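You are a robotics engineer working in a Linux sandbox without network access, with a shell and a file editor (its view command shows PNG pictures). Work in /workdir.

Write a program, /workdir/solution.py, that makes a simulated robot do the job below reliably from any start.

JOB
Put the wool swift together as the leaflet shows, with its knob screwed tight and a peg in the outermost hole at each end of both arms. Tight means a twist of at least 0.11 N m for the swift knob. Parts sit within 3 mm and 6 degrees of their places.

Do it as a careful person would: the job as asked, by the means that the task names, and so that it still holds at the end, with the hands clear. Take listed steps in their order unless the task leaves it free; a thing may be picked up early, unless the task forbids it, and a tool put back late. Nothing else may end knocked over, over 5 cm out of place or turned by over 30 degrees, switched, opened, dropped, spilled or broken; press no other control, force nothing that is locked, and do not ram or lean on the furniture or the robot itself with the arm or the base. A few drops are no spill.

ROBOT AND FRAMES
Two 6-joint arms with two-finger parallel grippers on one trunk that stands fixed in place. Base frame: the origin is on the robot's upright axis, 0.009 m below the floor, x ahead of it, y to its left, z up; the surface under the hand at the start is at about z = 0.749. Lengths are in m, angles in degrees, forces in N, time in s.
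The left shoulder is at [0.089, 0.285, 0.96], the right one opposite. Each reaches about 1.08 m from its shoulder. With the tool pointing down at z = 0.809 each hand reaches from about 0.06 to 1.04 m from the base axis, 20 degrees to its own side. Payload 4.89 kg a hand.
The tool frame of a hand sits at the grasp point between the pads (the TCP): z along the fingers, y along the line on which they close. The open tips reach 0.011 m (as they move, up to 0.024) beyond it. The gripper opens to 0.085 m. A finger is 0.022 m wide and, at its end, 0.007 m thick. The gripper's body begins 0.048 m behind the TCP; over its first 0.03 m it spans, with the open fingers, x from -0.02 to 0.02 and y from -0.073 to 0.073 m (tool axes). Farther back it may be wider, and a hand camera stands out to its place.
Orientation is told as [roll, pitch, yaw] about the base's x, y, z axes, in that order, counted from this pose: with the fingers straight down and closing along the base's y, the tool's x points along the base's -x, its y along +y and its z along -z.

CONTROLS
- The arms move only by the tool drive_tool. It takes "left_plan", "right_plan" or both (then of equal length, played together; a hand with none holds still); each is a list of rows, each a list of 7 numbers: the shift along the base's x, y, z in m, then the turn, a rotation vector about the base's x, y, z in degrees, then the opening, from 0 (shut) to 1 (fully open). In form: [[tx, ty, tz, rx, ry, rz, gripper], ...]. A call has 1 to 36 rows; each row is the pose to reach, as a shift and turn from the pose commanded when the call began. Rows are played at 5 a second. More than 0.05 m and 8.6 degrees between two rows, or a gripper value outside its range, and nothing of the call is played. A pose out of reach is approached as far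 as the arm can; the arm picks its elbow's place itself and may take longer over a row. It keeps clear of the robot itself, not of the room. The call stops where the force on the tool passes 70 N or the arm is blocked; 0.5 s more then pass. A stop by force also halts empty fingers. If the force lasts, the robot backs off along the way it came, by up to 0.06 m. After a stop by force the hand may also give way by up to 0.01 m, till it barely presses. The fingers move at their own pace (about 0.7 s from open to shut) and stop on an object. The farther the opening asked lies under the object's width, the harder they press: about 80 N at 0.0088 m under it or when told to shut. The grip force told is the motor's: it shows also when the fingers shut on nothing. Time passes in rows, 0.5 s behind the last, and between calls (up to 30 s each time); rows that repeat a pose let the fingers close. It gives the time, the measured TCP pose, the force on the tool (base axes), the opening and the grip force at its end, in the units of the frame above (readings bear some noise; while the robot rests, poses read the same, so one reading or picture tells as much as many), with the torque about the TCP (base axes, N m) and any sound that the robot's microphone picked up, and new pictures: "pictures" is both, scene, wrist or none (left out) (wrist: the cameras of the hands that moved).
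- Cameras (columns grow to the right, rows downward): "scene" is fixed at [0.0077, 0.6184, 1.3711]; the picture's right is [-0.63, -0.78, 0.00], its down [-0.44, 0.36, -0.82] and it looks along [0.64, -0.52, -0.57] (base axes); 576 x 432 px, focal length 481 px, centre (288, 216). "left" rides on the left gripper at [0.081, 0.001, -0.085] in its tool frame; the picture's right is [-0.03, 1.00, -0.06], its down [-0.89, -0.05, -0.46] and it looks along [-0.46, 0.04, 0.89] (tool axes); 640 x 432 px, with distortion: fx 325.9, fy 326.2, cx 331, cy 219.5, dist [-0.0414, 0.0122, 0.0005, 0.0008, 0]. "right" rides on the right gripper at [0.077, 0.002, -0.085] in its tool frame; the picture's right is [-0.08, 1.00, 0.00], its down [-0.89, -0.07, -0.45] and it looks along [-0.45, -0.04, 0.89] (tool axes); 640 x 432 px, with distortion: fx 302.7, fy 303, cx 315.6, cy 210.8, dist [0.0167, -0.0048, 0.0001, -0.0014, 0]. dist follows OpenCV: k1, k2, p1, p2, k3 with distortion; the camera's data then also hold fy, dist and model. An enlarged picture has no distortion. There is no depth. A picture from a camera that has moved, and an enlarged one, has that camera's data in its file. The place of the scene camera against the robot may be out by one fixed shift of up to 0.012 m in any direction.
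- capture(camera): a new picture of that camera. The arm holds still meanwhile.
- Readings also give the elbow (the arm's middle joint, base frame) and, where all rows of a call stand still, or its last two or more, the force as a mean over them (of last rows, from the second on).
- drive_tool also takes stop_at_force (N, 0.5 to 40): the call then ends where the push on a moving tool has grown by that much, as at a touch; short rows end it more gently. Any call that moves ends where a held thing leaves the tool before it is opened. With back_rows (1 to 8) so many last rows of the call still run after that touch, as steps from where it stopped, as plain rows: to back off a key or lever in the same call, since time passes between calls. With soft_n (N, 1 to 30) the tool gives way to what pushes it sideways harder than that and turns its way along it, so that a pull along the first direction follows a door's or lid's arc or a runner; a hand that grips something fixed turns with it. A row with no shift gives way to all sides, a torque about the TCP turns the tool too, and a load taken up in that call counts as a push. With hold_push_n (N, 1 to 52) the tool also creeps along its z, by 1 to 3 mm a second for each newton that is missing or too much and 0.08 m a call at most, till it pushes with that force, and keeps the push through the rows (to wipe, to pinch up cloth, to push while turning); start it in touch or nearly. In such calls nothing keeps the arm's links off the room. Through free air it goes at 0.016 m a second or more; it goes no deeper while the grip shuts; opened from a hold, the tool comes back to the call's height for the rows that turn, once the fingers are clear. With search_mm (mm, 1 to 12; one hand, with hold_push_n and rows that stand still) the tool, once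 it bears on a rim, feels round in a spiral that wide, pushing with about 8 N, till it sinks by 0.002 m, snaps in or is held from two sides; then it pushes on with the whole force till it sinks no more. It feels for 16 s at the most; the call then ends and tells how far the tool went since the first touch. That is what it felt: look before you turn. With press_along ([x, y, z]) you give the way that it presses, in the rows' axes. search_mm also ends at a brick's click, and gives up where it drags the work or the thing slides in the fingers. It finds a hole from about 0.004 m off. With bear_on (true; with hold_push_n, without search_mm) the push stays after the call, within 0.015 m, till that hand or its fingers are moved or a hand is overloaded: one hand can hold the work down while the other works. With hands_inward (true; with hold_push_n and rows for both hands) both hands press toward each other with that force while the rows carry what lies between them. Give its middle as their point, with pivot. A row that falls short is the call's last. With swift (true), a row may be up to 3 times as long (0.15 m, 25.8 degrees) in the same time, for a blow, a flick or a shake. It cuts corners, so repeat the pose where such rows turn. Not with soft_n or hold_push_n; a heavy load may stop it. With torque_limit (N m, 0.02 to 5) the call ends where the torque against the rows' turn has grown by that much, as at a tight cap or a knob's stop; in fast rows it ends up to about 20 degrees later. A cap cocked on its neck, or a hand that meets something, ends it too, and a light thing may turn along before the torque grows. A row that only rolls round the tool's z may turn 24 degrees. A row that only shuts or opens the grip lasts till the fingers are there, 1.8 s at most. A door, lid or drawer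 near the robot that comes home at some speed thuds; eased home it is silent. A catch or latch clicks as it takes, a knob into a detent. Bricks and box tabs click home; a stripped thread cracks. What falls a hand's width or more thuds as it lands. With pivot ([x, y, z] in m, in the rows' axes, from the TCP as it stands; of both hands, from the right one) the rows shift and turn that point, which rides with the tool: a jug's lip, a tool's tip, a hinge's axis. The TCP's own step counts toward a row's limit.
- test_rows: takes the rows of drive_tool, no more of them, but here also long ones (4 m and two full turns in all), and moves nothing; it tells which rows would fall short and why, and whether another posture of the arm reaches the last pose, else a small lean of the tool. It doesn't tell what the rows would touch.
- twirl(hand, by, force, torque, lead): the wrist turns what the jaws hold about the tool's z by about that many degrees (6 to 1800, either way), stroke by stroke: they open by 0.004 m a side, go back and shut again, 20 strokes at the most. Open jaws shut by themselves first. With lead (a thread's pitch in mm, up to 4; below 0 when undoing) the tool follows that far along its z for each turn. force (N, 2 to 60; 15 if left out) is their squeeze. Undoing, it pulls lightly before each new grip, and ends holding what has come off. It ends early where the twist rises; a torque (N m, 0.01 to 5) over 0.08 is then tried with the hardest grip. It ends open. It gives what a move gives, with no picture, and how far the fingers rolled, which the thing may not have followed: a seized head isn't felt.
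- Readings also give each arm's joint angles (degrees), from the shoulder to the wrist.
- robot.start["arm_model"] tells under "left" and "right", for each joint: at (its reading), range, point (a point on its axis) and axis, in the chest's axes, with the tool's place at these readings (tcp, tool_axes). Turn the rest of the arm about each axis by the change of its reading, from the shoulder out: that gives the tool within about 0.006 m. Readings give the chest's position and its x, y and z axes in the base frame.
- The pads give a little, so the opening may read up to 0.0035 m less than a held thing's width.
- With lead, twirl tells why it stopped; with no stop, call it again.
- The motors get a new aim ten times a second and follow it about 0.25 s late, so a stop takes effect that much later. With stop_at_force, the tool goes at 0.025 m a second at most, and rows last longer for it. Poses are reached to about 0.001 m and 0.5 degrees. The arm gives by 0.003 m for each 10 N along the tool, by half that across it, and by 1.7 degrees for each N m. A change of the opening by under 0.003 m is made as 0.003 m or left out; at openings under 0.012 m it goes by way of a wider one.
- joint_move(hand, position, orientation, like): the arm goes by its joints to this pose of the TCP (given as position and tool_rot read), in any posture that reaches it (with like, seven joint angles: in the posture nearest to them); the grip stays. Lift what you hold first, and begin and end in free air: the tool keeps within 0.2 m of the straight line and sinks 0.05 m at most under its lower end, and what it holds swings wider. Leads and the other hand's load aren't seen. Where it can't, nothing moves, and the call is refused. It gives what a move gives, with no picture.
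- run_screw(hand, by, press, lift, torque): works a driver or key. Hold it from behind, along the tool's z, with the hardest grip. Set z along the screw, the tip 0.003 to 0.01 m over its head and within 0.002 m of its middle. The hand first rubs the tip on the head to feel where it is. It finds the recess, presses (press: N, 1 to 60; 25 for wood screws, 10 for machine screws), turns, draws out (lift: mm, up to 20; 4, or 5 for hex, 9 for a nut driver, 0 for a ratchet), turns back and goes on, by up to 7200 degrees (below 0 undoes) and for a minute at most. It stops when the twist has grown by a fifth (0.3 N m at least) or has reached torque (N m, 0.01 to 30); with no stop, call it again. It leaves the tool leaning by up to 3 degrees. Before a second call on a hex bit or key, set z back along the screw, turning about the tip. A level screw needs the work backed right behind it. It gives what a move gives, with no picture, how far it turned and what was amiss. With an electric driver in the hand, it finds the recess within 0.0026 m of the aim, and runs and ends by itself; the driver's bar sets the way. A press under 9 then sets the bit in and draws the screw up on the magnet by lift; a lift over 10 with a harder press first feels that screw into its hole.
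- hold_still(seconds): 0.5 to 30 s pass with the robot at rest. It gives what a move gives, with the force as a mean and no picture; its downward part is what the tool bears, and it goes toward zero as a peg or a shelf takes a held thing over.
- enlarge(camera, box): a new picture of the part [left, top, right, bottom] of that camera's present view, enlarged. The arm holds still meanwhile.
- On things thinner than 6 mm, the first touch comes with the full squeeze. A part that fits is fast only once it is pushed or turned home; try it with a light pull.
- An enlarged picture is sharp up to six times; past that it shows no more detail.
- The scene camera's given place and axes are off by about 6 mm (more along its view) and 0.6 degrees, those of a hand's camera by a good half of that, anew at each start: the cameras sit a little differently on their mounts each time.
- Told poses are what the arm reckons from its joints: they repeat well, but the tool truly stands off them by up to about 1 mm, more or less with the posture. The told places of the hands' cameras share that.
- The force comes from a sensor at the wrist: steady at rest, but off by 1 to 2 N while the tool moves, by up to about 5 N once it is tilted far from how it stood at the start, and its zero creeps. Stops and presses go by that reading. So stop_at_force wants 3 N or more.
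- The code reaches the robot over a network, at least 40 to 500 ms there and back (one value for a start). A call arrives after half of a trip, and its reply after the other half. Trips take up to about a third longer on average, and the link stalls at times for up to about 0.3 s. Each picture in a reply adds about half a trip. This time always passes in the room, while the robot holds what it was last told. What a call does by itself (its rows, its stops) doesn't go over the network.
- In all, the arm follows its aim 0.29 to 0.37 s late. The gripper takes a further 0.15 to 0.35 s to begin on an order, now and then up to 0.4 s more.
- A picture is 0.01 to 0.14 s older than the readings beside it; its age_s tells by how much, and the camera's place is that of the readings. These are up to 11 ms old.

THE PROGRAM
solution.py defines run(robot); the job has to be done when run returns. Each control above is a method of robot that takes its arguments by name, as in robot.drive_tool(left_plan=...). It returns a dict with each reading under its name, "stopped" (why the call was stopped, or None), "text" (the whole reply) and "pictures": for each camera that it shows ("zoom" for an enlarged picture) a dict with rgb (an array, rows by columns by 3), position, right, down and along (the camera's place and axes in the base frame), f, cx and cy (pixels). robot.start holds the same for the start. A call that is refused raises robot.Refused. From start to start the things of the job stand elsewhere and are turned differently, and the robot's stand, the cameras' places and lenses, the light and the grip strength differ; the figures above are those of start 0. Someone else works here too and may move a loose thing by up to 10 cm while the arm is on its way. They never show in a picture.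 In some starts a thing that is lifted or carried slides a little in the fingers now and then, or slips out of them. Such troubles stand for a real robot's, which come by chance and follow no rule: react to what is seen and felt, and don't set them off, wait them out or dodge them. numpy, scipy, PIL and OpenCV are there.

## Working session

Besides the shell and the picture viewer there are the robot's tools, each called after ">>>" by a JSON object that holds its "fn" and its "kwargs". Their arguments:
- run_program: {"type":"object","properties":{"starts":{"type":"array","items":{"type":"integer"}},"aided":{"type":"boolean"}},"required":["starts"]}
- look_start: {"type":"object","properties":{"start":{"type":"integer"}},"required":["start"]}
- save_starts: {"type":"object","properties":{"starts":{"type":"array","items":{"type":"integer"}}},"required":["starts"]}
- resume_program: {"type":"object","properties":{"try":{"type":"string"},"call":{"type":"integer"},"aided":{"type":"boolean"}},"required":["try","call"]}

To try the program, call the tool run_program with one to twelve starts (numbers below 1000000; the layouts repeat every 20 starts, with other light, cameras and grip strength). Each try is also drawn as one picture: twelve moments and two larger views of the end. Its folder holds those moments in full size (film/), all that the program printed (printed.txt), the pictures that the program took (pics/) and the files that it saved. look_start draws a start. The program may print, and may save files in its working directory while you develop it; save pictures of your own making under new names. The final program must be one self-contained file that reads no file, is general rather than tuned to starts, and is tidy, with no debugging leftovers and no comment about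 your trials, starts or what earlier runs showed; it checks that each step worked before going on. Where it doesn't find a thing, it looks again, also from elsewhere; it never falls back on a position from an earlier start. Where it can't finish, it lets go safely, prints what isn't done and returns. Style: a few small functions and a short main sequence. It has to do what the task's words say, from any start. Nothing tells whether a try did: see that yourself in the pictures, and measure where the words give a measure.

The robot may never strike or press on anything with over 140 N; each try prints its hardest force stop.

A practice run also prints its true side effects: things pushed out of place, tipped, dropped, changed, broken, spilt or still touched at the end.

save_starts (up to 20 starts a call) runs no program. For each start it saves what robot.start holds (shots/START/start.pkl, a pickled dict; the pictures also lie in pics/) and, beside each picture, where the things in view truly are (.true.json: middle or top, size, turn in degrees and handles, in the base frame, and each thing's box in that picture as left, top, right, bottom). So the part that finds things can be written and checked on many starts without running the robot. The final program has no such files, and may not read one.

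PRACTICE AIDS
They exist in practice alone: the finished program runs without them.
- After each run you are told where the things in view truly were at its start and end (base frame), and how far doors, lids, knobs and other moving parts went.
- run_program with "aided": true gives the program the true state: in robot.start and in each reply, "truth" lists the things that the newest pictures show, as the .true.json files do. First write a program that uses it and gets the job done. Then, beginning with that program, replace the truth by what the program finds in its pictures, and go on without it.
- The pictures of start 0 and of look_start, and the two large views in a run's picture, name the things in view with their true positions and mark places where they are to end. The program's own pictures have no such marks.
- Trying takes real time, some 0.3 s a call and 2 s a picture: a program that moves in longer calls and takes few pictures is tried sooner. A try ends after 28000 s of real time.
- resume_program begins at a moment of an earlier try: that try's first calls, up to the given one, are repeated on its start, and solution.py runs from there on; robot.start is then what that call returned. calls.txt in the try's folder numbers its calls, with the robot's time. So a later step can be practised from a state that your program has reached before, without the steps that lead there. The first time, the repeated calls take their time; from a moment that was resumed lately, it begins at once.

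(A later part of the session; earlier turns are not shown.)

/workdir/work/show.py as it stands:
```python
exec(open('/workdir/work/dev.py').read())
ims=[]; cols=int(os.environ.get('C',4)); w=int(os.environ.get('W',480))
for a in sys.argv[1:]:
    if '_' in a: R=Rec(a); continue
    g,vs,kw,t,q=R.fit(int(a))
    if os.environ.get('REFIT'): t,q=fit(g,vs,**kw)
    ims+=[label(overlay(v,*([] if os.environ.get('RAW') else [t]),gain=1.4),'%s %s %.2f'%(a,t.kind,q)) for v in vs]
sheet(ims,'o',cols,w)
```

View /workdir/work/o.png

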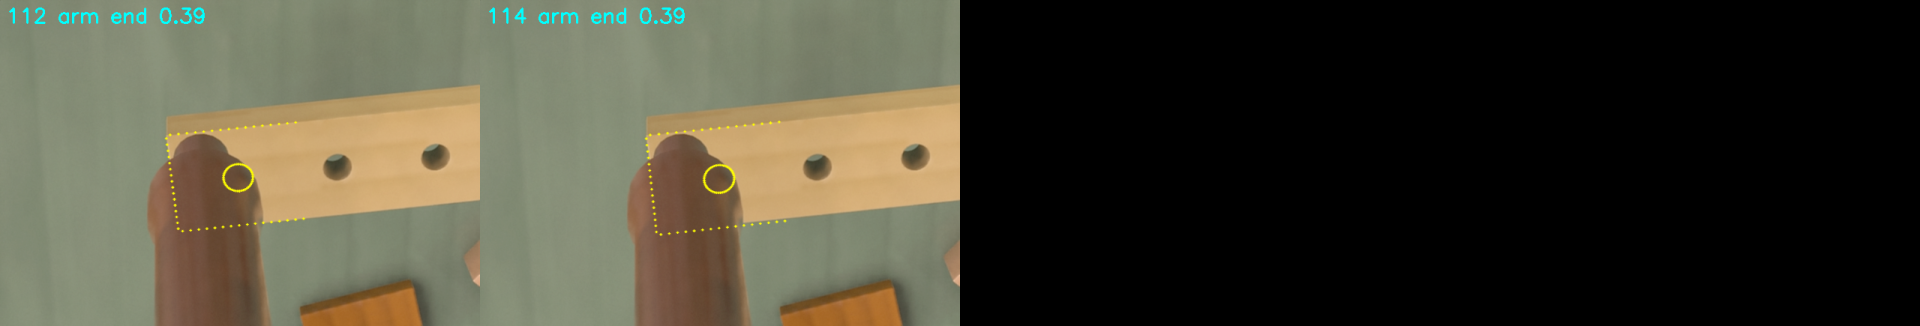

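```bash
cd /workdir && sed -n 650,870p runs/040_start5015/log.txt | cut -c1-190
```

```text
      TRUTH swift washer [0.651, -0.048, 0.827] 11.0 0 [0.824, 0.829]
      TRUTH swift washer [0.651, -0.048, 0.805] 113.0 0 [0.803, 0.808]
      TRUTH swift knob [0.651, -0.048, 0.842] 114.0 0 [0.831, 0.854]
 455  952.4 r n=4 [ 0.6508 -0.0486  0.8594] [0.0, 0.2, -88.5] w31.7 F [-3.3 -2.  21. ] Tz 0.39 {'hold_push_n': 20} 
      TRUTH swift cross foot [0.651, -0.048, 0.757] -55.0 180 [0.747, 0.768]
      TRUTH swift washer [0.651, -0.048, 0.827] 10.0 0 [0.824, 0.829]
 456  954.1 r n=5 [ 0.6508 -0.0487  0.8594] [0.0, 0.2, -89.0] w31.7 F [ 0.  -0.4  2.8] Tz 0.16 {'hold_push_n': 2} 
      TRUTH swift spindle foot [0.651, -0.048, 0.795] -146.0 0 [0.747, 0.842]
      TRUTH swift spacer [0.651, -0.048, 0.785] 43.0 0 [0.768, 0.803]
      TRUTH swift arm [0.651, -0.048, 0.816] -100.0 0 [0.808, 0.824]
      TRUTH swift arm [0.65, -0.048, 0.816] 170.0 180 [0.808, 0.824]
      TRUTH swift knob [0.651, -0.048, 0.842] 113.0 0 [0.831, 0.854]
 457  956.1 r n=4 [ 0.6508 -0.0484  0.8585] [0.0, 0.2, -89.5] w48.2 F [ 0.1 -0.4  0.2] Tz -0.02  
== inspect knob right call 457
 458  957.6 r n=4 [ 0.6507 -0.0487  0.9124] [0.0, 0.2, -89.5] w48.2 F [ 0.4 -0.1 -0.5] Tz -0.02  
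 459  961.9 r n=18 [ 0.7054 -0.0615  0.9119] [0.0, 0.1, 36.7] w48.2 F [0.  0.2 0. ] Tz 0.0  
 461  963.6 r n=4 [0.6545 0.0085 0.9127] [-0.1, 0.1, 36.6] w48.2 F [0.6 0.1 0.1] Tz -0.02  
  FIT 107 knob n=2 q=0.70 [ 0.65   -0.048   0.8541] d [-0.1  0.4  1. ] r [0.  0.  9.4] yaw 45.8 s 1.030
== set_peg arm end call 462
== locate peg peg call 462
 463  968.5 r n=19 [ 0.525  -0.5244  0.9122] [0.2, 0.0, -97.5] w48.2 F [ 0.2 -0.1  0. ] Tz -0.02  
 465  969.9 r n=3 [ 0.6035 -0.5336  0.9125] [-0.1, -0.2, -97.5] w48.2 F [ 0.1 -0.3 -0.1] Tz -0.02  
  FIT 108 peg n=2 q=0.92 [ 0.571  -0.4845  0.8686] d [ 3.7 -1.   0.2] r [0. 0. 0.] yaw 82.7 s 1.030
== fetch peg peg call 466
 467  971.8 r n=3 [ 0.5709 -0.4852  0.9126] [-0.1, -0.1, -97.0] w32.4 F [ 0.5 -0.1 -0.1] Tz -0.01  
 468  973.1 r n=3 [ 0.5706 -0.4838  0.9047] [-0.1, -0.1, -97.5] w32.4 F [ 0.2 -0.1  0.3] Tz 0.0 {'stop_at_force': 5} 
  FIT 109 peg n=1 q=0.89 [ 0.5712 -0.4845  0.8686] d [-0.   0.2  0. ] r [0. 0. 0.] yaw -97.3 s 1.030
 470  976.3 r n=11 [ 0.5714 -0.4846  0.857 ] [0.2, 0.3, -97.5] w32.4 F [ 0.5 -0.3  0.3] Tz 0.0 {'stop_at_force': 5} 
 471  978.4 r n=4 [ 0.5714 -0.4847  0.8571] [0.2, 0.3, -97.0] w16.9 F [ 0.1 -0.3  0.6] Tz 0.0  
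      TRUTH swift peg [0.57, -0.485, 0.891] -123.0 0 [0.834, 0.947]
 472  980.1 r n=5 [ 0.5711 -0.4842  0.9359] [0.2, 0.3, -97.0] w16.9 F [ 0.2 -0.5 -0.2] Tz -0.02  
      TRUTH swift peg [0.568, -0.483, 0.812] -109.0 0 [0.755, 0.868]
      TRUTH swift peg [0.475, -0.481, 0.765] -90.0 101 [0.743, 0.787]
      TRUTH swift peg [0.508, -0.565, 0.812] -81.0 2 [0.755, 0.869]
      TRUTH swift peg [0.549, -0.652, 0.755] 63.0 89 [0.743, 0.768]
      TRUTH swift peg block [0.522, -0.545, 0.759] -126.0 0 [0.747, 0.771]
 473  982.2 r n=4 [ 0.5711 -0.4841  0.936 ] [0.2, 0.3, -97.0] w32.8 F [ 0.1 -0.1 -0.2] Tz -0.02  
!! TROUBLE in set_peg the peg slipped out of the fingers
== let_go call 473
      TRUTH swift peg [0.568, -0.482, 0.812] -109.0 0 [0.755, 0.868]
      TRUTH swift peg [0.475, -0.482, 0.765] -85.0 101 [0.744, 0.786]
      TRUTH swift peg [0.507, -0.566, 0.812] -81.0 0 [0.755, 0.868]
 474  983.7 l n=4 [0.4198 0.5998 1.0803] [0.0, 0.1, -0.1] w49.0 F [-0.4 -0.9 -1.8] Tz 0.0  
 475  985.2 r n=4 [ 0.571  -0.4841  0.936 ] [0.2, 0.3, -97.0] w32.8 F [ 0.3 -0.4 -0.1] Tz -0.03  
== survey -0.04 call 475
 476  986.9 r n=5 [ 0.5706 -0.484   1.0303] [0.2, 0.3, -97.0] w32.8 F [ 0.3  0.  -0.2] Tz -0.01  
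 477  990.4 r n=14 [ 0.4201 -0.6     1.08  ] [0.0, -0.2, -0.1] w32.8 F [ 0.2 -0.2  0.1] Tz -0.01  
 478  992.5 l n=7 [0.4603 0.4099 1.1397] [0.2, 6.1, -0.2] w49.0 F [-0.4 -0.2 -0.9] Tz 0.0  
 480  995.2 l n=9 [0.4593 0.1101 1.1403] [-0.1, 6.1, 0.3] w49.0 F [-0.8 -0.3 -1.6] Tz 0.0  
 482  997.3 l n=6 [0.6213 0.1104 1.1396] [-0.2, -0.1, -0.1] w49.0 F [-0.4 -0.8 -1. ] Tz 0.01  
 484  999.2 l n=5 [0.7596 0.1103 1.1399] [0.2, -14.2, -0.1] w49.0 F [ 0.3 -0.4 -1.4] Tz -0.01  
 486 1002.0 l n=9 [0.7594 0.4101 1.1409] [-0.1, -14.1, -0.1] w49.0 F [ 0.5 -1.1 -0.7] Tz 0.01  
 488 1003.9 l n=5 [0.6204 0.4092 1.1396] [-0.1, 0.3, 0.3] w49.0 F [ 0.2 -0.9 -0.5] Tz 0.0  
 490 1006.5 l n=9 [0.4195 0.5997 1.0797] [0.1, -0.1, -0.3] w49.0 F [ 0.6 -0.6 -1.1] Tz -0.01  
 491 1008.2 r n=5 [ 0.4598 -0.4903  1.1401] [-0.2, 6.0, -0.2] w32.8 F [-0.1 -0.5 -0.2] Tz -0.01  
 493 1010.9 r n=9 [ 0.4599 -0.1902  1.1393] [0.1, 6.0, -0.1] w32.8 F [ 0.1 -0.7  0. ] Tz -0.04  
 495 1013.0 r n=6 [ 0.6202 -0.1899  1.1399] [0.0, 0.3, -0.1] w32.8 F [ 0.1  0.1 -0.1] Tz -0.01  
 497 1014.9 r n=5 [ 0.7604 -0.1901  1.1408] [-0.1, -14.3, 0.3] w32.8 F [ 0.7  0.2 -0.4] Tz 0.01  
 499 1017.6 r n=9 [ 0.7596 -0.4905  1.1394] [0.1, -14.0, 0.0] w32.8 F [ 0.8  0.6 -0.1] Tz -0.03  
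 501 1019.4 r n=5 [ 0.6204 -0.4893  1.1401] [0.0, 0.1, 0.1] w32.8 F [ 0.1 -0.2  0. ] Tz -0.01  
 503 1021.7 r n=7 [ 0.4198 -0.6003  1.0802] [0.0, 0.1, 0.1] w32.8 F [0.8 0.5 0.2] Tz 0.0  
  MAP lower arm [ 0.6486 -0.0477  0.8254] yaw 81 score 0.94
  MAP peg block [ 0.5216 -0.5452  0.7705] yaw 54 score 1.34
== set_peg arm end call 503
== locate peg peg call 503
 504 1029.6 r n=14 [ 0.4899 -0.4767  1.0409] [-0.1, 0.0, -96.5] w32.8 F [ 0.  -0.6  0.1] Tz -0.02  
 506 1031.5 r n=5 [ 0.6445 -0.4946  1.0404] [-0.2, 0.0, -96.4] w32.8 F [-0.1 -0.1 -0.3] Tz -0.01  
  FIT 110 peg n=2 q=0.91 [ 0.5674 -0.4822  0.8681] d [ 0.8 -0.  -0.3] r [0. 0. 0.] yaw 83.7 s 1.030
== fetch peg peg call 507
 508 1033.7 r n=5 [ 0.5672 -0.4815  0.9126] [0.2, -0.3, -96.4] w32.8 F [ 0.5 -0.2 -0.2] Tz -0.02  
 509 1035.0 r n=3 [ 0.5673 -0.4832  0.9042] [0.1, 0.5, -95.9] w32.8 F [ 0.3 -0.3 -0.1] Tz -0.01 {'stop_at_force': 5} 
  FIT 111 peg n=1 q=0.91 [ 0.5677 -0.4822  0.8681] d [0.  0.2 0. ] r [0. 0. 0.] yaw -96.3 s 1.030
 511 1038.3 r n=11 [ 0.5681 -0.4819  0.856 ] [0.1, -0.2, -96.4] w32.8 F [ 0.5 -0.3  0.2] Tz 0.0 {'stop_at_force': 5} 
 512 1040.5 r n=4 [ 0.5681 -0.4819  0.856 ] [0.1, -0.2, -96.4] w16.6 F [ 0.2 -0.3  0.4] Tz -0.01  
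      TRUTH swift peg [0.567, -0.482, 1.083] -109.0 0 [1.027, 1.14]
      TRUTH swift peg [0.475, -0.482, 0.765] -85.0 101 [0.744, 0.787]
 513 1043.6 r n=12 [ 0.5671 -0.4819  1.128 ] [0.1, -0.2, -96.4] w16.6 F [ 0.2 -0.4 -0.5] Tz -0.02  
      TRUTH swift peg [0.844, -0.205, 1.084] 39.0 1 [1.027, 1.14]
 514 1048.3 r n=20 [ 0.8435 -0.2051  1.1281] [-0.1, 0.0, 51.1] w16.6 F [ 0.1 -0.1 -0.3] Tz -0.02  
      TRUTH swift peg [0.834, -0.173, 1.083] 68.0 1 [1.027, 1.14]
 515 1050.0 r n=5 [ 0.8339 -0.1731  1.1278] [-0.1, 0.0, 80.3] w16.6 F [ 0.3 -0.5 -0.1] Tz -0.02  
      TRUTH swift peg [0.723, -0.096, 1.084] 68.0 0 [1.027, 1.14]
 517 1051.9 r n=5 [ 0.7221 -0.0964  1.1282] [0.0, 0.0, 80.7] w16.6 F [ 0.5 -0.6 -0.3] Tz -0.03  
  FIT 112 arm end n=1 q=0.39 [ 0.8451 -0.0803  0.8246] d [1.3 0.  0. ] r [ 0.   0.  -0.2] yaw -9.7 s 1.030
  FIT 113 arm end n=1 q=0.40 [ 0.8445 -0.0824  0.83  ] d [ 1.1 -2.1 -0.1] r [-0.   0.  -0.7] yaw -10.1 s 1.030
  FIT 114 arm end n=1 q=0.39 [ 0.8441 -0.0845  0.8355] d [ 1.2 -4.3 -0. ] r [-0.   0.  -1.4] yaw -10.9 s 1.030
!! TROUBLE in set_peg the arm end was not seen where it should be
== let_go call 518
 519 1053.9 l n=4 [0.4196 0.5996 1.0797] [0.1, 0.0, -0.3] w49.0 F [ 0.3  0.  -1.5] Tz 0.0  
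== set_down right peg call 519
== put right peg 0.7702576233653887 call 519
      TRUTH swift peg [0.594, -0.419, 0.977] -79.0 0 [0.92, 1.033]
 520 1058.6 r n=20 [ 0.5943 -0.4187  1.021 ] [0.2, -0.1, -66.8] w16.6 F [ 0.3  0.2 -0.3] Tz -0.01  
      TRUTH swift peg [0.568, -0.483, 0.955] -109.0 0 [0.899, 1.012]
 521 1060.3 r n=5 [ 0.5682 -0.4827  0.9994] [0.2, -0.5, -96.3] w16.6 F [ 0.3 -0.1 -0.2] Tz -0.03  
      TRUTH swift peg [0.568, -0.483, 0.857] -109.0 1 [0.801, 0.914]
 522 1065.2 r n=21 [ 0.5681 -0.482   0.9017] [-0.2, -0.2, -96.7] w16.6 F [ 0.5 -0.1 -0.3] Tz -0.01 {'stop_at_force': 5} 
  FIT 115 peg n=1 q=0.78 [ 0.5687 -0.4824  0.9136] d [-0.   0.6 -0.2] r [-0.3  0.  -0. ] yaw -96.7 s 1.030
  FIT 116 peg n=1 q=0.79 [ 0.5683 -0.484   0.9117] d [ 1.6  0.4 -2. ] r [-0.2  0.5 -0. ] yaw -96.7 s 1.030
  FIT 117 peg n=1 q=0.55 [ 0.5684 -0.4827  0.9051] d [0.3 0.3 1.3] r [-0.2 -1.6  0. ] yaw -96.7 s 1.030
  FIT 118 peg n=1 q=0.52 [ 0.5678 -0.4861  0.9017] d [3.8 0.1 7.9] r [-0.2 -0.5  0. ] yaw -96.7 s 1.030
      TRUTH swift peg [0.568, -0.483, 0.839] -109.0 0 [0.783, 0.896]
 524 1067.7 r n=5 [ 0.5682 -0.4823  0.8836] [0.4, -0.1, -96.3] w16.6 F [ 0.1 -0.4  0.3] Tz 0.0 {'stop_at_force': 5} 
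      TRUTH swift peg [0.568, -0.482, 0.839] -109.0 0 [0.783, 0.896]
 525 1069.3 r n=4 [ 0.5678 -0.4813  0.8835] [0.4, -0.1, -96.3] w16.6 F [ 0.7  0.  -0.4] Tz -0.01  
      TRUTH swift peg [0.567, -0.483, 0.839] -109.0 0 [0.782, 0.895]
 526 1070.8 r n=4 [ 0.5674 -0.482   0.8832] [0.4, -0.1, -96.3] w16.6 F [ 0.8 -0.3 -0.3] Tz -0.03  
 527 1071.7 r n=1 [ 0.5674 -0.4819  0.8831] [0.4, -0.1, -96.3] w16.6 F [ 0.8 -0.3 -0.3] Tz -0.03  
      TRUTH swift peg [0.567, -0.483, 0.812] -109.0 0 [0.755, 0.868]
 528 1074.7 r n=12 [ 0.5676 -0.482   0.8561] [0.4, -0.1, -96.3] w16.6 F [0.3 0.5 0.8] Tz -0.01 {'stop_at_force': 5} stopped in row 12 (right hand): the force on the tool changed by as much a
 529 1076.6 r n=4 [ 0.5676 -0.4821  0.8561] [0.4, -0.1, -96.3] w32.8 F [ 0.4 -0.1  0.2] Tz -0.01  
 530 1078.1 r n=4 [ 0.5676 -0.4821  0.8561] [0.4, -0.1, -96.3] w32.8 F [ 0.6 -0.1 -0.1] Tz 0.0  
== survey 0.02 call 530
 531 1080.4 r n=8 [ 0.5667 -0.4821  1.0302] [0.4, -0.1, -96.3] w32.8 F [ 0.4 -0.3 -0.3] Tz 0.0  
 532 1083.9 r n=14 [ 0.4206 -0.5999  1.0798] [0.1, -0.2, 0.1] w32.8 F [ 0.3  0.1 -0.5] Tz -0.01  
 533 1085.6 l n=5 [0.46   0.4695 1.14  ] [0.2, 6.1, 0.1] w49.0 F [-0.2 -0.2 -1.7] Tz -0.01  
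 535 1088.3 l n=9 [0.4595 0.1706 1.1402] [0.0, 6.1, 0.0] w49.0 F [-0.2 -0.1 -1.4] Tz 0.0  
 537 1090.4 l n=6 [0.621  0.1703 1.1395] [-0.1, -0.2, 0.0] w49.0 F [-0.2 -0.1 -1.1] Tz 0.01  
 539 1092.2 l n=5 [0.7597 0.1697 1.1397] [0.0, -13.9, -0.1] w49.0 F [ 0.6 -0.6 -0.6] Tz 0.0  
 541 1094.9 l n=9 [0.7597 0.4702 1.1405] [-0.1, -14.0, -0.1] w49.0 F [ 0.6 -1.4 -1.2] Tz 0.03  
 543 1096.8 l n=5 [0.6203 0.47   1.14  ] [0.0, -0.1, -0.1] w49.0 F [ 0.2 -0.5 -0.7] Tz 0.01  
 545 1099.3 l n=8 [0.4198 0.5996 1.0803] [0.0, -0.1, 0.3] w49.0 F [ 0.7 -0.8 -0.7] Tz 0.0  
 546 1101.2 r n=6 [ 0.4601 -0.4301  1.1404] [-0.3, 6.1, 0.0] w32.8 F [-0.3 -0.6 -0.4] Tz -0.03  
 548 1103.9 r n=9 [ 0.4602 -0.13    1.1397] [0.3, 6.0, 0.1] w32.8 F [ 0.2 -0.8  0. ] Tz -0.03  
 550 1105.8 r n=5 [ 0.6203 -0.13    1.1401] [-0.2, 0.1, -0.2] w32.8 F [ 0.1 -0.5 -0.3] Tz -0.01  
 552 1107.6 r n=5 [ 0.7599 -0.1301  1.1395] [0.2, -13.9, -0.2] w32.8 F [ 0.7  0.3 -0.3] Tz -0.01  
 554 1110.3 r n=9 [ 0.7591 -0.4303  1.1404] [0.1, -14.3, 0.4] w32.8 F [0.9 0.  0.1] Tz 0.02  
 556 1112.2 r n=5 [ 0.6205 -0.4297  1.1402] [-0.2, 0.1, -0.1] w32.8 F [0.6 0.  0. ] Tz 0.0  
 558 1114.7 r n=8 [ 0.4202 -0.5999  1.0797] [-0.2, 0.1, -0.1] w32.8 F [ 0.5  0.  -0.2] Tz -0.01  
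  MAP lower arm [ 0.6483 -0.0497  0.8254] yaw 81 score 0.96
  MAP peg block [ 0.5212 -0.5464  0.7705] yaw 54 score 1.27
== set_peg arm end call 558
== locate peg peg call 558
 559 1122.9 r n=14 [ 0.4902 -0.479   1.0411] [0.0, 0.2, -96.6] w32.8 F [ 0.3 -0.4 -0.2] Tz 0.0  
 561 1124.8 r n=5 [ 0.6434 -0.4948  1.0404] [0.1, -0.2, -96.0] w32.8 F [ 0.4 -0.4 -0.6] Tz 0.0  
  FIT 119 peg n=2 q=0.91 [ 0.5674 -0.4827  0.8683] d [ 1.5 -0.3 -0.1] r [0. 0. 0.] yaw 83.7 s 1.030
== fetch peg peg call 562
 563 1127.0 r n=5 [ 0.5672 -0.483   0.9129] [0.2, -0.1, -96.5] w32.8 F [ 0.3 -0.3  0.1] Tz 0.01  
 564 1128.4 r n=3 [ 0.5671 -0.4828  0.9033] [-0.2, 0.2, -96.0] w32.8 F [ 0.4 -0.1  0.1] Tz 0.0 {'stop_at_force': 5} 
  FIT 120 peg n=1 q=0.91 [ 0.5677 -0.4824  0.8683] d [-0.3  0.3  0. ] r [0. 0. 0.] yaw -96.3 s 1.030
 566 1131.7 r n=11 [ 0.5676 -0.4823  0.8564] [0.1, -0.1, -96.5] w32.8 F [0.5 0.  0.1] Tz -0.01 {'stop_at_force': 5} 
 567 1133.8 r n=4 [ 0.5675 -0.4823  0.8565] [0.2, -0.1, -96.5] w16.9 F [ 0.5 -0.1  0. ] Tz 0.0  
      TRUTH swift peg [0.567, -0.483, 1.084] -109.0 0 [1.027, 1.14]
 568 1136.9 r n=12 [ 0.5674 -0.4822  1.1288] [0.1, -0.1, -96.5] w16.9 F [ 0.4  0.2 -0.4] Tz -0.03  
 569 1141.6 r n=20 [ 0.8431 -0.2055  1.1286] [-0.2, 0.0, 51.1] w16.9 F [ 0.5 -0.6 -0.4] Tz -0.01  
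      TRUTH swift peg [0.834, -0.173, 1.083] 66.0 0 [1.027, 1.14]
 570 1143.3 r n=5 [ 0.8332 -0.1733  1.1283] [-0.1, 0.0, 80.5] w16.6 F [ 0.5  0.  -0.8] Tz 0.0  
      TRUTH swift peg [0.833, -0.173, 1.083] 66.0 0 [1.027, 1.14]
      TRUTH swift peg [0.723, -0.097, 1.083] 66.0 0 [1.026, 1.14]
 572 1145.2 r n=5 [ 0.7229 -0.0972  1.128 ] [-0.2, 0.0, 80.5] w16.6 F [ 0.5 -0.6  0.2] Tz -0.01  
      TRUTH swift peg [0.723, -0.097, 1.083] 66.0 0 [1.026, 1.139]
  FIT 121 arm end n=1 q=0.33 [ 0.8431 -0.0798  0.8246] d [-0.7  0.2  0. ] r [ 0.   0.  -0.2] yaw -9.7 s 1.030
  FIT 122 arm end n=1 q=0.35 [ 0.8428 -0.082   0.8299] d [-0.7 -2.  -0.1] r [-0.   0.  -0.5] yaw -10.0 s 1.030
  FIT 123 arm end n=1 q=0.26 [ 0.8424 -0.0841  0.8354] d [-0.5 -4.2 -0. ] r [-0.   0.  -1.2] yaw -10.6 s 1.030
!! TROUBLE in set_peg the arm end was not seen where it should be
== let_go call 573
 574 1147.1 l n=4 [0.4198 0.5997 1.0803] [0.0, 0.0, 0.3] w49.0 F [ 0.7  0.1 -1.6] Tz -0.01  
== set_down right peg call 574
== put right peg 0.7704224274655878 call 574
      TRUTH swift peg [0.593, -0.418, 0.977] -81.0 0 [0.92, 1.033]
 575 1151.8 r n=20 [ 0.593  -0.4178  1.0219] [0.1, -0.1, -67.0] w16.6 F [ 0.5  0.3 -0.3] Tz 0.0  
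      TRUTH swift peg [0.568, -0.483, 0.955] -111.0 0 [0.898, 1.011]
 576 1153.5 r n=5 [ 0.5677 -0.4827  0.9996] [0.4, -0.2, -96.4] w16.6 F [ 0.2  0.1 -0.6] Tz 0.0  
      TRUTH swift peg [0.567, -0.482, 0.857] -111.0 0 [0.8, 0.913]
 577 1158.5 r n=21 [ 0.5671 -0.4822  0.9017] [0.4, -0.2, -96.4] w16.6 F [ 0.3 -0.5 -0.2] Tz 0.0 {'stop_at_force': 5} 
  FIT 124 peg n=1 q=0.78 [ 0.5675 -0.4823  0.9134] d [-0.   0.4 -0.1] r [-0.2  0.1 -0. ] yaw -96.4 s 1.030
  FIT 125 peg n=1 q=0.78 [ 0.5674 -0.4825  0.9132] d [ 0.2  0.4 -0.3] r [-0.2  0.2 -0. ] yaw -96.4 s 1.030
  FIT 126 peg n=1 q=0.64 [ 0.5671 -0.4819  0.9057] d [-0.4  0.1  2.2] r [ 0.1 -1.7  0. ] yaw -96.4 s 1.030
  FIT 127 peg n=1 q=0.59 [ 0.5668 -0.4843  0.9033] d [2.1 0.  9.8] r [ 0.  -0.9  0. ] yaw -96.4 s 1.030
      TRUTH swift peg [0.568, -0.483, 0.84] -111.0 0 [0.783, 0.897]
 579 1161.0 r n=5 [ 0.5673 -0.4824  0.8851] [0.4, -0.2, -96.4] w16.6 F [ 0.4 -0.3 -0.1] Tz -0.01 {'stop_at_force': 5} 
      TRUTH swift peg [0.567, -0.482, 0.84] -111.0 0 [0.783, 0.896]
 580 1162.5 r n=4 [ 0.567  -0.482   0.8849] [0.4, -0.2, -96.4] w16.6 F [ 0.6 -0.2 -0.1] Tz -0.01  
      TRUTH swift peg [0.568, -0.482, 0.839] -111.0 0 [0.783, 0.896]
 581 1164.0 r n=4 [ 0.5673 -0.4822  0.8843] [0.4, -0.2, -96.4] w16.6 F [ 0.6  0.  -0.5] Tz 0.0  
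 582 1164.9 r n=1 [ 0.5673 -0.4821  0.8843] [0.4, -0.2, -96.4] w16.6 F [ 0.5  0.  -0.3] Tz -0.02  
      TRUTH swift peg [0.568, -0.482, 0.812] -111.0 0 [0.755, 0.868]
 583 1167.8 r n=12 [ 0.5677 -0.4823  0.8566] [0.4, -0.2, -96.4] w16.6 F [0.6 0.1 0.8] Tz 0.01 {'stop_at_force': 5} stopped in row 12 (right hand): the force on the tool changed by as much as
 584 1169.8 r n=4 [ 0.5677 -0.4823  0.8566] [0.4, -0.2, -96.4] w32.8 F [ 0.7 -0.1  0.2] Tz 0.01  
 585 1171.3 r n=4 [ 0.5677 -0.4823  0.8566] [0.4, -0.2, -96.4] w32.8 F [ 0.5 -0.2 -0.1] Tz 0.01  
== survey -0.02 call 585
 586 1173.6 r n=8 [ 0.5672 -0.4824  1.0303] [0.4, -0.2, -96.4] w32.8 F [ 0.5 -0.3 -0.7] Tz -0.02  
 587 1177.1 r n=14 [ 0.42   -0.5998  1.0796] [-0.1, -0.1, -0.1] w32.8 F [ 0.7 -0.2 -0.5] Tz 0.0  
 588 1179.0 l n=6 [0.46   0.4298 1.14  ] [0.2, 5.9, -0.1] w49.0 F [-0.3  0.3 -1.4] Tz -0.02  
 590 1181.7 l n=9 [0.4598 0.1302 1.1404] [0.2, 6.0, -0.1] w49.0 F [ 0.4  0.  -0.3] Tz -0.02  
 592 1183.7 l n=6 [0.6209 0.1303 1.1391] [-0.5, 0.1, 0.2] w49.0 F [-0.2 -0.3 -1.2] Tz 0.02  
 594 1185.6 l n=5 [0.7595 0.1303 1.1403] [0.1, -14.1, 0.2] w49.0 F [ 0.2 -0.9 -1.2] Tz 0.02  
 596 1188.3 l n=9 [0.7594 0.4299 1.14  ] [-0.1, -14.2, -0.4] w49.0 F [ 0.1 -1.1 -1. ] Tz 0.02  
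 598 1190.2 l n=5 [0.6204 0.4297 1.1403] [0.0, 0.3, 0.1] w49.0 F [ 0.2 -0.5 -1.1] Tz -0.01  
 600 1192.7 l n=8 [0.4198 0.5999 1.0797] [0.3, -0.1, 0.1] w49.0 F [ 0.6 -0.3 -1.4] Tz -0.01  
 601 1194.4 r n=5 [ 0.4601 -0.4694  1.1403] [0.2, 6.1, 0.1] w32.8 F [ 0.4 -0.4  0.1] Tz -0.03  
 603 1197.2 r n=9 [ 0.4602 -0.1705  1.1396] [-0.2, 6.1, 0.1] w32.8 F [ 0.2 -0.4  0.1] Tz -0.02  
 605 1199.2 r n=5 [ 0.62   -0.1698  1.1406] [0.3, -0.1, 0.1] w32.8 F [ 0.5  0.1 -0.3] Tz -0.01  
 607 1201.1 r n=5 [ 0.7607 -0.1703  1.14  ] [-0.3, -13.8, -0.2] w32.8 F [ 1.1 -0.1 -0.2] Tz -0.01  
 609 1203.9 r n=9 [ 0.759  -0.47    1.1396] [0.2, -14.2, -0.2] w32.8 F [ 0.9  0.5 -0.4] Tz -0.02  
 611 1205.8 r n=5 [ 0.6204 -0.47    1.1402] [0.1, 0.0, 0.2] w32.8 F [ 1.  -0.1 -0.3] Tz 0.01  
 613 1208.3 r n=8 [ 0.4197 -0.5999  1.0794] [0.2, 0.0, 0.2] w32.8 F [ 0.5  0.  -0.2] Tz -0.01  
  MAP lower arm [ 0.6483 -0.0497  0.8254] yaw 81 score 0.94
  MAP peg block [ 0.5216 -0.5452  0.7705] yaw 54 score 1.33
== set_peg arm end call 613
== locate peg peg call 613
 614 1216.1 r n=14 [ 0.4908 -0.4778  1.041 ] [-0.2, 0.2, -96.7] w32.8 F [ 0.3 -0.2 -0.1] Tz 0.0  
 616 1217.9 r n=5 [ 0.6437 -0.4933  1.0402] [-0.2, -0.3, -96.2] w32.8 F [ 0.4 -0.1 -0.3] Tz -0.02  
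  FIT 128 peg n=2 q=0.69 [ 0.5677 -0.482   0.868 ] d [ 1.  -0.3 -0.3] r [0. 0. 0.] yaw 83.7 s 1.030
== fetch peg peg call 617
 618 1220.2 r n=5 [ 0.5672 -0.4827  0.9138] [0.2, 0.2, -96.2] w32.8 F [ 0.7  0.1 -0.1] Tz -0.01  
 619 1221.5 r n=3 [ 0.5681 -0.482   0.9035] [-0.2, -0.2, -96.2] w32.8 F [0.6 0.  0.1] Tz -0.02 {'stop_at_force': 5} 
  FIT 129 peg n=1 q=0.92 [ 0.5681 -0.482   0.868 ] d [0.  0.4 0. ] r [0. 0. 0.] yaw -96.3 s 1.030
 621 1224.7 r n=11 [ 0.568  -0.4822  0.8561] [0.2, 0.2, -96.2] w32.8 F [ 0.9 -0.2  0.2] Tz -0.01 {'stop_at_force': 5} 
 622 1227.0 r n=4 [ 0.568  -0.4821  0.8562] [0.2, 0.2, -96.2] w16.6 F [0.8 0.  0.2] Tz -0.01  
      TRUTH swift peg [0.568, -0.482, 1.083] -111.0 0 [1.027, 1.14]
 623 1230.1 r n=12 [ 0.5676 -0.4816  1.1281] [0.1, 0.2, -96.2] w16.6 F [ 0.7 -0.2 -0.3] Tz -0.02  
      TRUTH swift arm [0.65, -0.048, 0.816] -100.0 0 [0.808, 0.824]
      TRUTH swift peg [0.754, -0.158, 0.755] 166.0 89 [0.744, 0.767]
   SOUND thud
 624 1234.6 r n=20 [ 0.8476 -0.224   1.128 ] [0.2, 0.0, 36.5] w0.0 F [ 0.6  0.  -0.4] Tz 0.0  stopped in row 19 (right hand): the held thing left the tool; the commanded pose is now the meas
!! TROUBLE in set_peg the peg slipped out of the fingers
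== let_go call 624
      TRUTH swift peg [0.836, -0.192, 0.755] -21.0 89 [0.742, 0.768]
 625 1236.1 l n=4 [0.42   0.5997 1.0797] [0.3, 0.0, 0.1] w49.0 F [ 0.  -0.1 -1.2] Tz -0.01  
 626 1238.2 r n=4 [ 0.8475 -0.2241  1.1282] [0.2, 0.0, 36.4] w32.8 F [ 1.  -0.1 -0.1] Tz -0.01  
```

```bash
cd /workdir; grep -n "TROUBLE\|SOUND\|== set_peg" runs/040_start5019/log.txt | cut -c1-150; n=$(grep -n "FIT 181 " runs/040_start5019/log.txt | cut -d: -f1); sed -n "$((n-75)),$((n+4))p" runs/040_start5019/log.txt | cut -c1-170
```

```text
188:!! TROUBLE in add_part the cross foot slipped out of the fingers
663:== set_peg arm end call 452
683:   SOUND thud
685:!! TROUBLE in set_peg the peg slipped out of the fingers
708:== set_peg arm end call 493
780:== set_peg arm end call 535
895:== set_peg arm end call 588
932:!! TROUBLE in set_peg the arm end was not seen where it should be
995:!! TROUBLE in inspect the peg does not sit in its place
1007:!! TROUBLE in inspect the peg does not sit in its place
1008:== set_peg arm end call 663
1084:== set_peg arm end call 712
1231:== set_peg arm end call 792
1259:!! TROUBLE in take_fallen the fallen peg lies too close to the swift
1260:!! TROUBLE in stand_up the fallen peg lies too close to the swift
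1261:!! TROUBLE in locate the fallen peg lies too close to the swift
1262:!! TROUBLE in set_peg the fallen peg lies too close to the swift
1296:== set_peg arm end call 839
1324:!! TROUBLE in take_fallen the fallen peg lies too close to the swift
1325:!! TROUBLE in stand_up the fallen peg lies too close to the swift
1326:!! TROUBLE in locate the fallen peg lies too close to the swift
1327:!! TROUBLE in set_peg the fallen peg lies too close to the swift
1361:== set_peg arm end call 897
1389:!! TROUBLE in take_fallen the fallen peg lies too close to the swift
1390:!! TROUBLE in stand_up the fallen peg lies too close to the swift
1391:!! TROUBLE in locate the fallen peg lies too close to the swift
1392:!! TROUBLE in set_peg the fallen peg lies too close to the swift
1426:== set_peg arm end call 955
1454:!! TROUBLE in take_fallen the fallen peg lies too close to the swift
1455:!! TROUBLE in stand_up the fallen peg lies too close to the swift
1456:!! TROUBLE in locate the fallen peg lies too close to the swift
1457:!! TROUBLE in set_peg the fallen peg lies too close to the swift
1491:== set_peg arm end call 1013
1519:!! TROUBLE in take_fallen the fallen peg lies too close to the swift
1520:!! TROUBLE in stand_up the fallen peg lies too close to the swift
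1521:!! TROUBLE in locate the fallen peg lies too close to the swift
1522:!! TROUBLE in set_peg the fallen peg lies too close to the swift
      TRUTH swift peg [0.408, -0.183, 0.893] -6.0 0 [0.841, 0.945]
 574 1235.1 r n=12 [ 0.4086 -0.1831  0.9336] [0.1, -0.4, 84.9] w15.6 F [-0.5 -0.2 -0.8] Tz 0.0  
 575 1236.9 r n=4 [ 0.4099 -0.1816  0.948 ] [0.6, 0.2, 84.9] w15.6 F [ 0.1 -0.3 -0.6] Tz 0.0 {'stop_at_force': 5} 
  FIT 166 peg n=1 q=0.84 [ 0.4099 -0.1819  0.96  ] d [-0.4  0.1  0. ] r [-0.  -0.1  0. ] yaw 84.9 s 0.949
  FIT 167 peg n=1 q=0.84 [ 0.4098 -0.1821  0.9602] d [-0.6  0.1  0.2] r [-0.  -0.1  0. ] yaw 84.9 s 0.949
  FIT 168 peg n=1 q=0.68 [ 0.4098 -0.1815  0.95  ] d [-0.1  0.1 -0. ] r [ 0.1 -2.4  0. ] yaw 84.9 s 0.949
  FIT 169 peg n=1 q=0.69 [ 0.4099 -0.1799  0.9484] d [1.6 0.2 8.4] r [ 0.1 -1.9 -0. ] yaw 84.9 s 0.949
      TRUTH swift peg [0.409, -0.182, 0.889] -7.0 0 [0.837, 0.941]
 577 1239.9 r n=5 [ 0.4098 -0.1818  0.9288] [0.6, 0.2, 84.4] w15.6 F [ 0.3 -0.8  0.5] Tz 0.01 {'stop_at_force': 5} 
  FIT 170 peg n=1 q=0.99 [ 0.4098 -0.1819  0.9408] d [ 0.2 -0.  -0. ] r [0. 0. 0.] yaw 84.4 s 0.949
  FIT 171 arm end n=1 q=0.79 [ 0.4094 -0.183   0.8246] d [-0.   1.1 -0.4] r [0. 0. 0.] yaw 174.7 s 0.949
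  FIT 172 peg n=1 q=1.00 [ 0.4098 -0.1818  0.9408] d [0.1 0.  0. ] r [0. 0. 0.] yaw 84.4 s 0.949
  FIT 173 arm end n=1 q=0.86 [ 0.4094 -0.1829  0.8243] d [ 0.  -0.1 -0.3] r [-0.  0.  0.] yaw 174.8 s 0.949
      TRUTH swift peg [0.409, -0.183, 0.889] -7.0 0 [0.837, 0.941]
 580 1242.8 r n=4 [ 0.4101 -0.1828  0.9289] [0.6, 0.2, 84.4] w15.6 F [ 0.3 -0.1  0.1] Tz 0.0  
  FIT 174 peg n=1 q=1.00 [ 0.41   -0.1827  0.9409] d [ 0.1  0.1 -0. ] r [0. 0. 0.] yaw 84.4 s 0.949
  FIT 175 arm end n=1 q=0.82 [ 0.4095 -0.1827  0.8243] d [-0.  -0.3 -0.2] r [-0. -0.  0.] yaw 174.8 s 0.949
 582 1245.2 r n=4 [ 0.4099 -0.1829  0.9288] [0.6, 0.2, 84.4] w15.6 F [ 0.3 -0.2 -0.1] Tz 0.0  
  FIT 176 peg n=1 q=0.99 [ 0.4098 -0.1828  0.9408] d [ 0.1  0.  -0. ] r [0. 0. 0.] yaw 84.4 s 0.949
  FIT 177 arm end n=1 q=0.82 [ 0.4095 -0.1828  0.8243] d [-0.  -0.3 -0.2] r [-0.   0.   0.1] yaw 174.8 s 0.949
 584 1246.9 r n=1 [ 0.4099 -0.1829  0.9289] [0.6, 0.2, 84.4] w15.6 F [ 0.2 -0.7 -0.1] Tz -0.01  
      TRUTH swift peg [0.771, -0.216, 0.842] -48.0 3 [0.79, 0.895]
      TRUTH swift peg [0.409, -0.183, 0.874] -7.0 0 [0.822, 0.926]
 585 1250.3 r n=12 [ 0.4098 -0.1827  0.9138] [0.6, 0.2, 84.4] w15.6 F [-0.2  0.1  0.5] Tz 0.02 {'stop_at_force': 5} 
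  FIT 178 arm end n=1 q=0.67 [ 0.4095 -0.183   0.8239] d [-0.2 -0.  -0.7] r [0. 0. 0.] yaw 174.7 s 0.949
      TRUTH swift arm [0.589, -0.199, 0.806] 175.0 176 [0.785, 0.827]
      TRUTH swift washer [0.588, -0.199, 0.816] -163.0 4 [0.812, 0.819]
      TRUTH swift peg [0.766, -0.215, 0.863] -48.0 4 [0.811, 0.916]
      TRUTH swift peg [0.409, -0.183, 0.853] -7.0 0 [0.801, 0.905]
 587 1254.7 r n=15 [ 0.4096 -0.1828  0.893 ] [0.6, 0.2, 84.4] w15.6 F [-0.7  0.   0.8] Tz 0.02 {'stop_at_force': 5} 
      TRUTH swift spindle foot [0.588, -0.198, 0.785] 39.0 0 [0.741, 0.83]
      TRUTH swift cross foot [0.588, -0.198, 0.751] 129.0 180 [0.741, 0.76]
      TRUTH swift spacer [0.588, -0.197, 0.777] 63.0 0 [0.76, 0.793]
      TRUTH swift arm [0.588, -0.198, 0.806] -45.0 3 [0.797, 0.815]
      TRUTH swift arm [0.588, -0.198, 0.806] -134.0 177 [0.786, 0.825]
      TRUTH swift washer [0.588, -0.197, 0.816] -134.0 4 [0.812, 0.819]
      TRUTH swift washer [0.588, -0.197, 0.795] -152.0 0 [0.793, 0.798]
      TRUTH swift peg [0.717, -0.064, 0.84] -30.0 7 [0.788, 0.893]
      TRUTH swift peg [0.465, -0.329, 0.862] -29.0 4 [0.81, 0.915]
      TRUTH swift knob [0.588, -0.198, 0.829] 22.0 0 [0.819, 0.84]
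 588 1256.9 r n=4 [ 0.4096 -0.1828  0.893 ] [0.6, 0.2, 84.4] w31.6 F [-0.4 -0.1  0.1] Tz 0.03  
== set_peg arm end call 588
== locate peg peg call 588
      TRUTH swift spindle foot [0.586, -0.198, 0.785] 39.0 0 [0.741, 0.829]
      TRUTH swift cross foot [0.586, -0.198, 0.751] 129.0 180 [0.741, 0.76]
      TRUTH swift spacer [0.586, -0.198, 0.777] 62.0 0 [0.76, 0.793]
      TRUTH swift arm [0.586, -0.198, 0.805] -48.0 1 [0.796, 0.814]
      TRUTH swift arm [0.586, -0.198, 0.805] -137.0 179 [0.793, 0.817]
      TRUTH swift washer [0.586, -0.198, 0.815] -139.0 1 [0.812, 0.818]
      TRUTH swift washer [0.587, -0.198, 0.795] -152.0 0 [0.793, 0.797]
      TRUTH swift peg [0.783, -0.137, 0.749] 61.0 89 [0.738, 0.76]
      TRUTH swift peg [0.468, -0.341, 0.858] 73.0 27 [0.807, 0.91]
      TRUTH swift knob [0.586, -0.198, 0.829] 22.0 0 [0.819, 0.84]
 589 1258.6 r n=4 [ 0.4094 -0.183   0.9478] [0.6, 0.2, 84.4] w31.6 F [0.  0.1 0.2] Tz -0.01  
      TRUTH swift arm [0.586, -0.198, 0.805] -48.0 0 [0.797, 0.813]
      TRUTH swift arm [0.586, -0.198, 0.805] -138.0 180 [0.797, 0.813]
      TRUTH swift washer [0.586, -0.198, 0.815] -140.0 0 [0.813, 0.817]
      TRUTH swift peg [0.488, -0.371, 0.749] 41.0 89 [0.737, 0.761]
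 590 1262.8 r n=16 [ 0.7907 -0.5892  0.9483] [-0.1, -0.1, -25.8] w31.6 F [-0.4  0.3  0.2] Tz 0.01  
 592 1265.1 r n=5 [ 0.7907 -0.5892  1.0351] [-0.1, -0.1, -25.8] w31.6 F [-0.1 -0.1 -0.8] Tz 0.01  
 593 1267.1 r n=5 [ 0.8259 -0.4564  1.0352] [0.0, 0.1, -26.3] w31.6 F [ 0.  -0.7  0.2] Tz 0.0  
  FIT 179 peg n=2 q=0.61 [ 0.7937 -0.5302  0.8527] d [-3.1 -0.5 -0.7] r [0. 0. 0.] yaw 154.0 s 0.949
== fetch peg peg call 594
 595 1269.6 r n=4 [ 0.7931 -0.5309  1.0358] [0.1, 0.1, -25.7] w31.6 F [0.4 0.1 0.1] Tz 0.01  
 596 1276.8 r n=31 [ 0.7941 -0.53    0.8885] [0.0, 0.1, -26.2] w31.6 F [ 0.2 -0.2  0.3] Tz 0.02 {'stop_at_force': 5} 
  FIT 180 peg n=1 q=0.90 [ 0.7938 -0.5305  0.8527] d [ 0.2 -0.2  0. ] r [0. 0. 0.] yaw -26.0 s 0.949
 598 1280.5 r n=11 [ 0.7937 -0.5306  0.8404] [0.0, 0.1, -26.2] w31.6 F [-0.2 -0.2  0.4] Tz 0.02 {'stop_at_force': 5} 
 599 1282.8 r n=4 [ 0.7936 -0.5305  0.8405] [-0.4, -0.2, -26.2] w15.6 F [-0.2 -0.3  0.6] Tz 0.02  
      TRUTH swift peg [0.768, -0.39, 0.761] 163.0 105 [0.739, 0.784]
      TRUTH swift peg [0.793, -0.53, 1.074] -33.0 0 [1.022, 1.126]
 600 1286.2 r n=12 [ 0.7934 -0.5307  1.114 ] [-0.4, -0.2, -26.2] w15.6 F [-0.3 -0.5 -0.8] Tz 0.0  
      TRUTH swift peg [0.555, -0.132, 1.074] -12.0 1 [1.022, 1.126]
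 601 1289.8 r n=13 [ 0.556  -0.133   1.1133] [0.5, 0.1, -5.1] w15.6 F [ 0.5 -0.9 -0.1] Tz 0.02  
      TRUTH swift peg [0.601, 0.07, 0.986] -12.0 0 [0.934, 1.038]
 603 1292.5 r n=7 [0.6011 0.07   1.0258] [0.1, 0.0, -5.2] w15.6 F [ 0.3 -0.6  0.2] Tz 0.01  
  FIT 181 arm end n=1 q=0.06 [ 0.5984 -0.0191  0.8117] d [1.3 4.2 0. ] r [0.  0.  2.8] yaw 87.5 s 0.949
  FIT 182 arm end n=1 q=0.04 [ 0.5965 -0.0205  0.8167] d [-0.2  6.  -0. ] r [ 0.  -0.   2.9] yaw 87.6 s 0.949
  FIT 183 arm end n=1 q=0.03 [ 0.5974 -0.0207  0.8217] d [-0.1  5.  -0. ] r [-0. -0. -1.] yaw 83.7 s 0.949
!! TROUBLE in set_peg the arm end was not seen where it should be
== let_go call 604
```

```bash
cd /workdir && C=2 W=800 python work/show.py 040_start5019 176 177 178 && n=$(grep -n "== set_peg arm end call 535" runs/040_start5019/log.txt | cut -d: -f1); sed -n "$((n)),$((n+80))p" runs/040_start5019/log.txt | grep -v "FIT .* peg" | cut -c1-150 | tail -52
```

```text
 545 1189.7 r n=4 [ 0.7671 -0.4915  0.8411] [-0.1, 0.0, -25.8] w15.6 F [ 0.  -0.5 -0.1] Tz 0.02  
      TRUTH swift peg [0.766, -0.492, 0.986] -117.0 0 [0.934, 1.038]
 546 1192.5 r n=9 [ 0.7668 -0.4915  1.0258] [-0.1, 0.0, -25.8] w15.6 F [-0.1 -0.5 -0.9] Tz 0.01  
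      TRUTH swift peg [0.494, -0.201, 0.985] -6.0 0 [0.933, 1.037]
 547 1196.6 r n=16 [ 0.4943 -0.2014  1.0254] [-0.1, 0.1, 84.5] w15.6 F [ 0.6 -1.   0.1] Tz 0.01  
      TRUTH swift peg [0.494, -0.202, 0.985] -6.0 0 [0.933, 1.037]
      TRUTH swift peg [0.317, -0.185, 0.985] -6.0 0 [0.933, 1.037]
 549 1199.2 r n=6 [ 0.3167 -0.185   1.0254] [0.3, 0.1, 84.9] w15.6 F [ 0.4 -0.8 -0.1] Tz 0.02  
      TRUTH swift peg [0.316, -0.185, 0.985] -6.0 0 [0.933, 1.037]
  FIT 137 arm end n=1 q=0.65 [ 0.4065 -0.1775  0.8121] d [ 0.2 -6.   0.2] r [ 0.   0.  -3.8] yaw 170.9 s 0.949
  FIT 138 arm end n=1 q=0.70 [ 0.4078 -0.1793  0.8169] d [-1.1 -4.4  0.1] r [ 0.   0.  -2.1] yaw 172.6 s 0.949
  FIT 139 arm end n=1 q=0.94 [ 0.409  -0.1812  0.8223] d [-2.3 -2.6  0.5] r [ 0.   0.  -0.1] yaw 174.6 s 0.949
  FIT 140 arm end n=1 q=0.68 [ 0.414  -0.1779  0.8122] d [-7.3 -6.3  0.3] r [0.  0.  1.4] yaw 176.1 s 0.949
  FIT 141 arm end n=1 q=0.77 [ 0.4123 -0.1794  0.8171] d [-5.6 -4.6  0.4] r [-0.   0.   0.7] yaw 175.4 s 0.949
  FIT 142 arm end n=1 q=1.00 [ 0.4105 -0.181   0.8223] d [-3.8 -2.9  0.6] r [ 0.   0.  -0.1] yaw 174.6 s 0.949
      TRUTH swift peg [0.41, -0.182, 0.986] -6.0 0 [0.933, 1.038]
 551 1201.9 r n=4 [ 0.4096 -0.1818  1.0257] [0.0, 0.1, 84.9] w15.6 F [-0.4 -0.6  0.4] Tz 0.0  
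      TRUTH swift peg [0.409, -0.182, 0.908] -6.0 0 [0.856, 0.96]
 552 1206.2 r n=17 [ 0.4096 -0.1817  0.9477] [0.0, 0.1, 84.4] w15.6 F [ 0.8 -0.2  0.8] Tz 0.02 {'stop_at_force': 5} 
      TRUTH swift peg [0.409, -0.182, 0.888] -6.0 0 [0.836, 0.941]
 554 1209.3 r n=5 [ 0.4095 -0.1823  0.9286] [0.1, -0.4, 84.9] w15.6 F [-0.1 -0.5  0.5] Tz 0.02 {'stop_at_force': 5} 
      TRUTH swift peg [0.409, -0.182, 0.889] -6.0 0 [0.836, 0.941]
  FIT 148 arm end n=1 q=0.84 [ 0.4095 -0.1819  0.825 ] d [0.1 0.1 0.2] r [-0.  -0.   0.1] yaw 174.7 s 0.949
      TRUTH swift peg [0.409, -0.182, 0.889] -6.0 0 [0.837, 0.941]
  FIT 150 arm end n=1 q=0.85 [ 0.4096 -0.182   0.8251] d [-0.1  0.1  0.1] r [-0.  0.  0.] yaw 174.8 s 0.949
      TRUTH swift peg [0.409, -0.183, 0.889] -6.0 0 [0.837, 0.941]
 557 1212.2 r n=4 [ 0.4095 -0.1834  0.9289] [0.1, -0.4, 84.9] w15.6 F [ 0.3 -0.2  0. ] Tz 0.0  
  FIT 152 arm end n=1 q=0.88 [ 0.4097 -0.1821  0.8251] d [-0.2  0.2  0.2] r [-0. -0.  0.] yaw 174.8 s 0.949
 559 1214.5 r n=4 [ 0.4094 -0.1833  0.929 ] [0.1, -0.4, 84.9] w15.6 F [ 0.4 -0.5  0.1] Tz 0.0  
  FIT 154 arm end n=1 q=0.84 [ 0.4096 -0.1821  0.8251] d [-0.1  0.2  0.1] r [0. 0. 0.] yaw 174.8 s 0.949
 561 1216.8 r n=4 [ 0.4091 -0.1823  0.929 ] [0.1, -0.4, 84.9] w15.6 F [ 0.2 -0.6  0.3] Tz 0.01  
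  FIT 156 arm end n=1 q=0.85 [ 0.4096 -0.1822  0.8251] d [-0.   0.3  0.1] r [-0. -0.  0.] yaw 174.8 s 0.949
 563 1219.2 r n=4 [ 0.4091 -0.1824  0.9291] [0.1, -0.4, 84.9] w15.6 F [ 0.4 -0.5 -0.1] Tz 0.01  
  FIT 158 arm end n=1 q=0.85 [ 0.4096 -0.1821  0.8251] d [-0.1  0.2  0.1] r [-0. -0.  0.] yaw 174.8 s 0.949
 565 1221.5 r n=4 [ 0.4091 -0.1825  0.9291] [0.1, -0.4, 84.9] w15.6 F [ 0.2 -0.3 -0.3] Tz 0.02  
  FIT 160 arm end n=1 q=0.85 [ 0.4095 -0.1821  0.8251] d [-0.   0.3  0.2] r [-0.  0.  0.] yaw 174.8 s 0.949
      TRUTH swift peg [0.408, -0.183, 0.889] -6.0 0 [0.837, 0.941]
 567 1223.9 r n=4 [ 0.4086 -0.1829  0.929 ] [0.1, -0.4, 84.9] w15.6 F [ 0.4 -0.6 -0.5] Tz 0.02  
  FIT 162 arm end n=1 q=0.83 [ 0.4097 -0.1821  0.8252] d [-0.2  0.2  0.2] r [0. 0. 0.] yaw 174.8 s 0.949
 569 1226.2 r n=4 [ 0.409  -0.183   0.9289] [0.1, -0.4, 84.9] w15.6 F [ 0.2  0.  -0.2] Tz 0.02  
  FIT 164 arm end n=1 q=0.84 [ 0.4097 -0.1821  0.8252] d [-0.2  0.2  0.2] r [-0.  0.  0.] yaw 174.8 s 0.949
 571 1228.0 r n=1 [ 0.409  -0.1829  0.9289] [0.1, -0.4, 84.9] w15.6 F [0.1 0.1 0. ] Tz 0.01  
      TRUTH swift arm [0.589, -0.199, 0.806] 175.0 177 [0.788, 0.823]
      TRUTH swift washer [0.589, -0.199, 0.816] -163.0 3 [0.812, 0.819]
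      TRUTH swift peg [0.771, -0.216, 0.842] -48.0 3 [0.789, 0.894]
      TRUTH swift peg [0.408, -0.183, 0.873] -6.0 0 [0.821, 0.925]
 572 1231.3 r n=12 [ 0.4087 -0.1829  0.9136] [0.1, -0.4, 84.9] w15.6 F [-0.2 -0.9  0.2] Tz 0.02 {'stop_at_force': 5} 
      TRUTH swift peg [0.409, -0.183, 0.873] -6.0 0 [0.821, 0.926]
  FIT 165 arm end n=1 q=0.70 [ 0.4092 -0.182   0.8224] d [ 0.2  0.1 -2.7] r [0. 0. 0.] yaw 174.7 s 0.949
      TRUTH swift peg [0.408, -0.183, 0.893] -6.0 0 [0.841, 0.945]
 574 1235.1 r n=12 [ 0.4086 -0.1831  0.9336] [0.1, -0.4, 84.9] w15.6 F [-0.5 -0.2 -0.8] Tz 0.0  
 575 1236.9 r n=4 [ 0.4099 -0.1816  0.948 ] [0.6, 0.2, 84.9] w15.6 F [ 0.1 -0.3 -0.6] Tz 0.0 {'stop_at_force': 5} 
```

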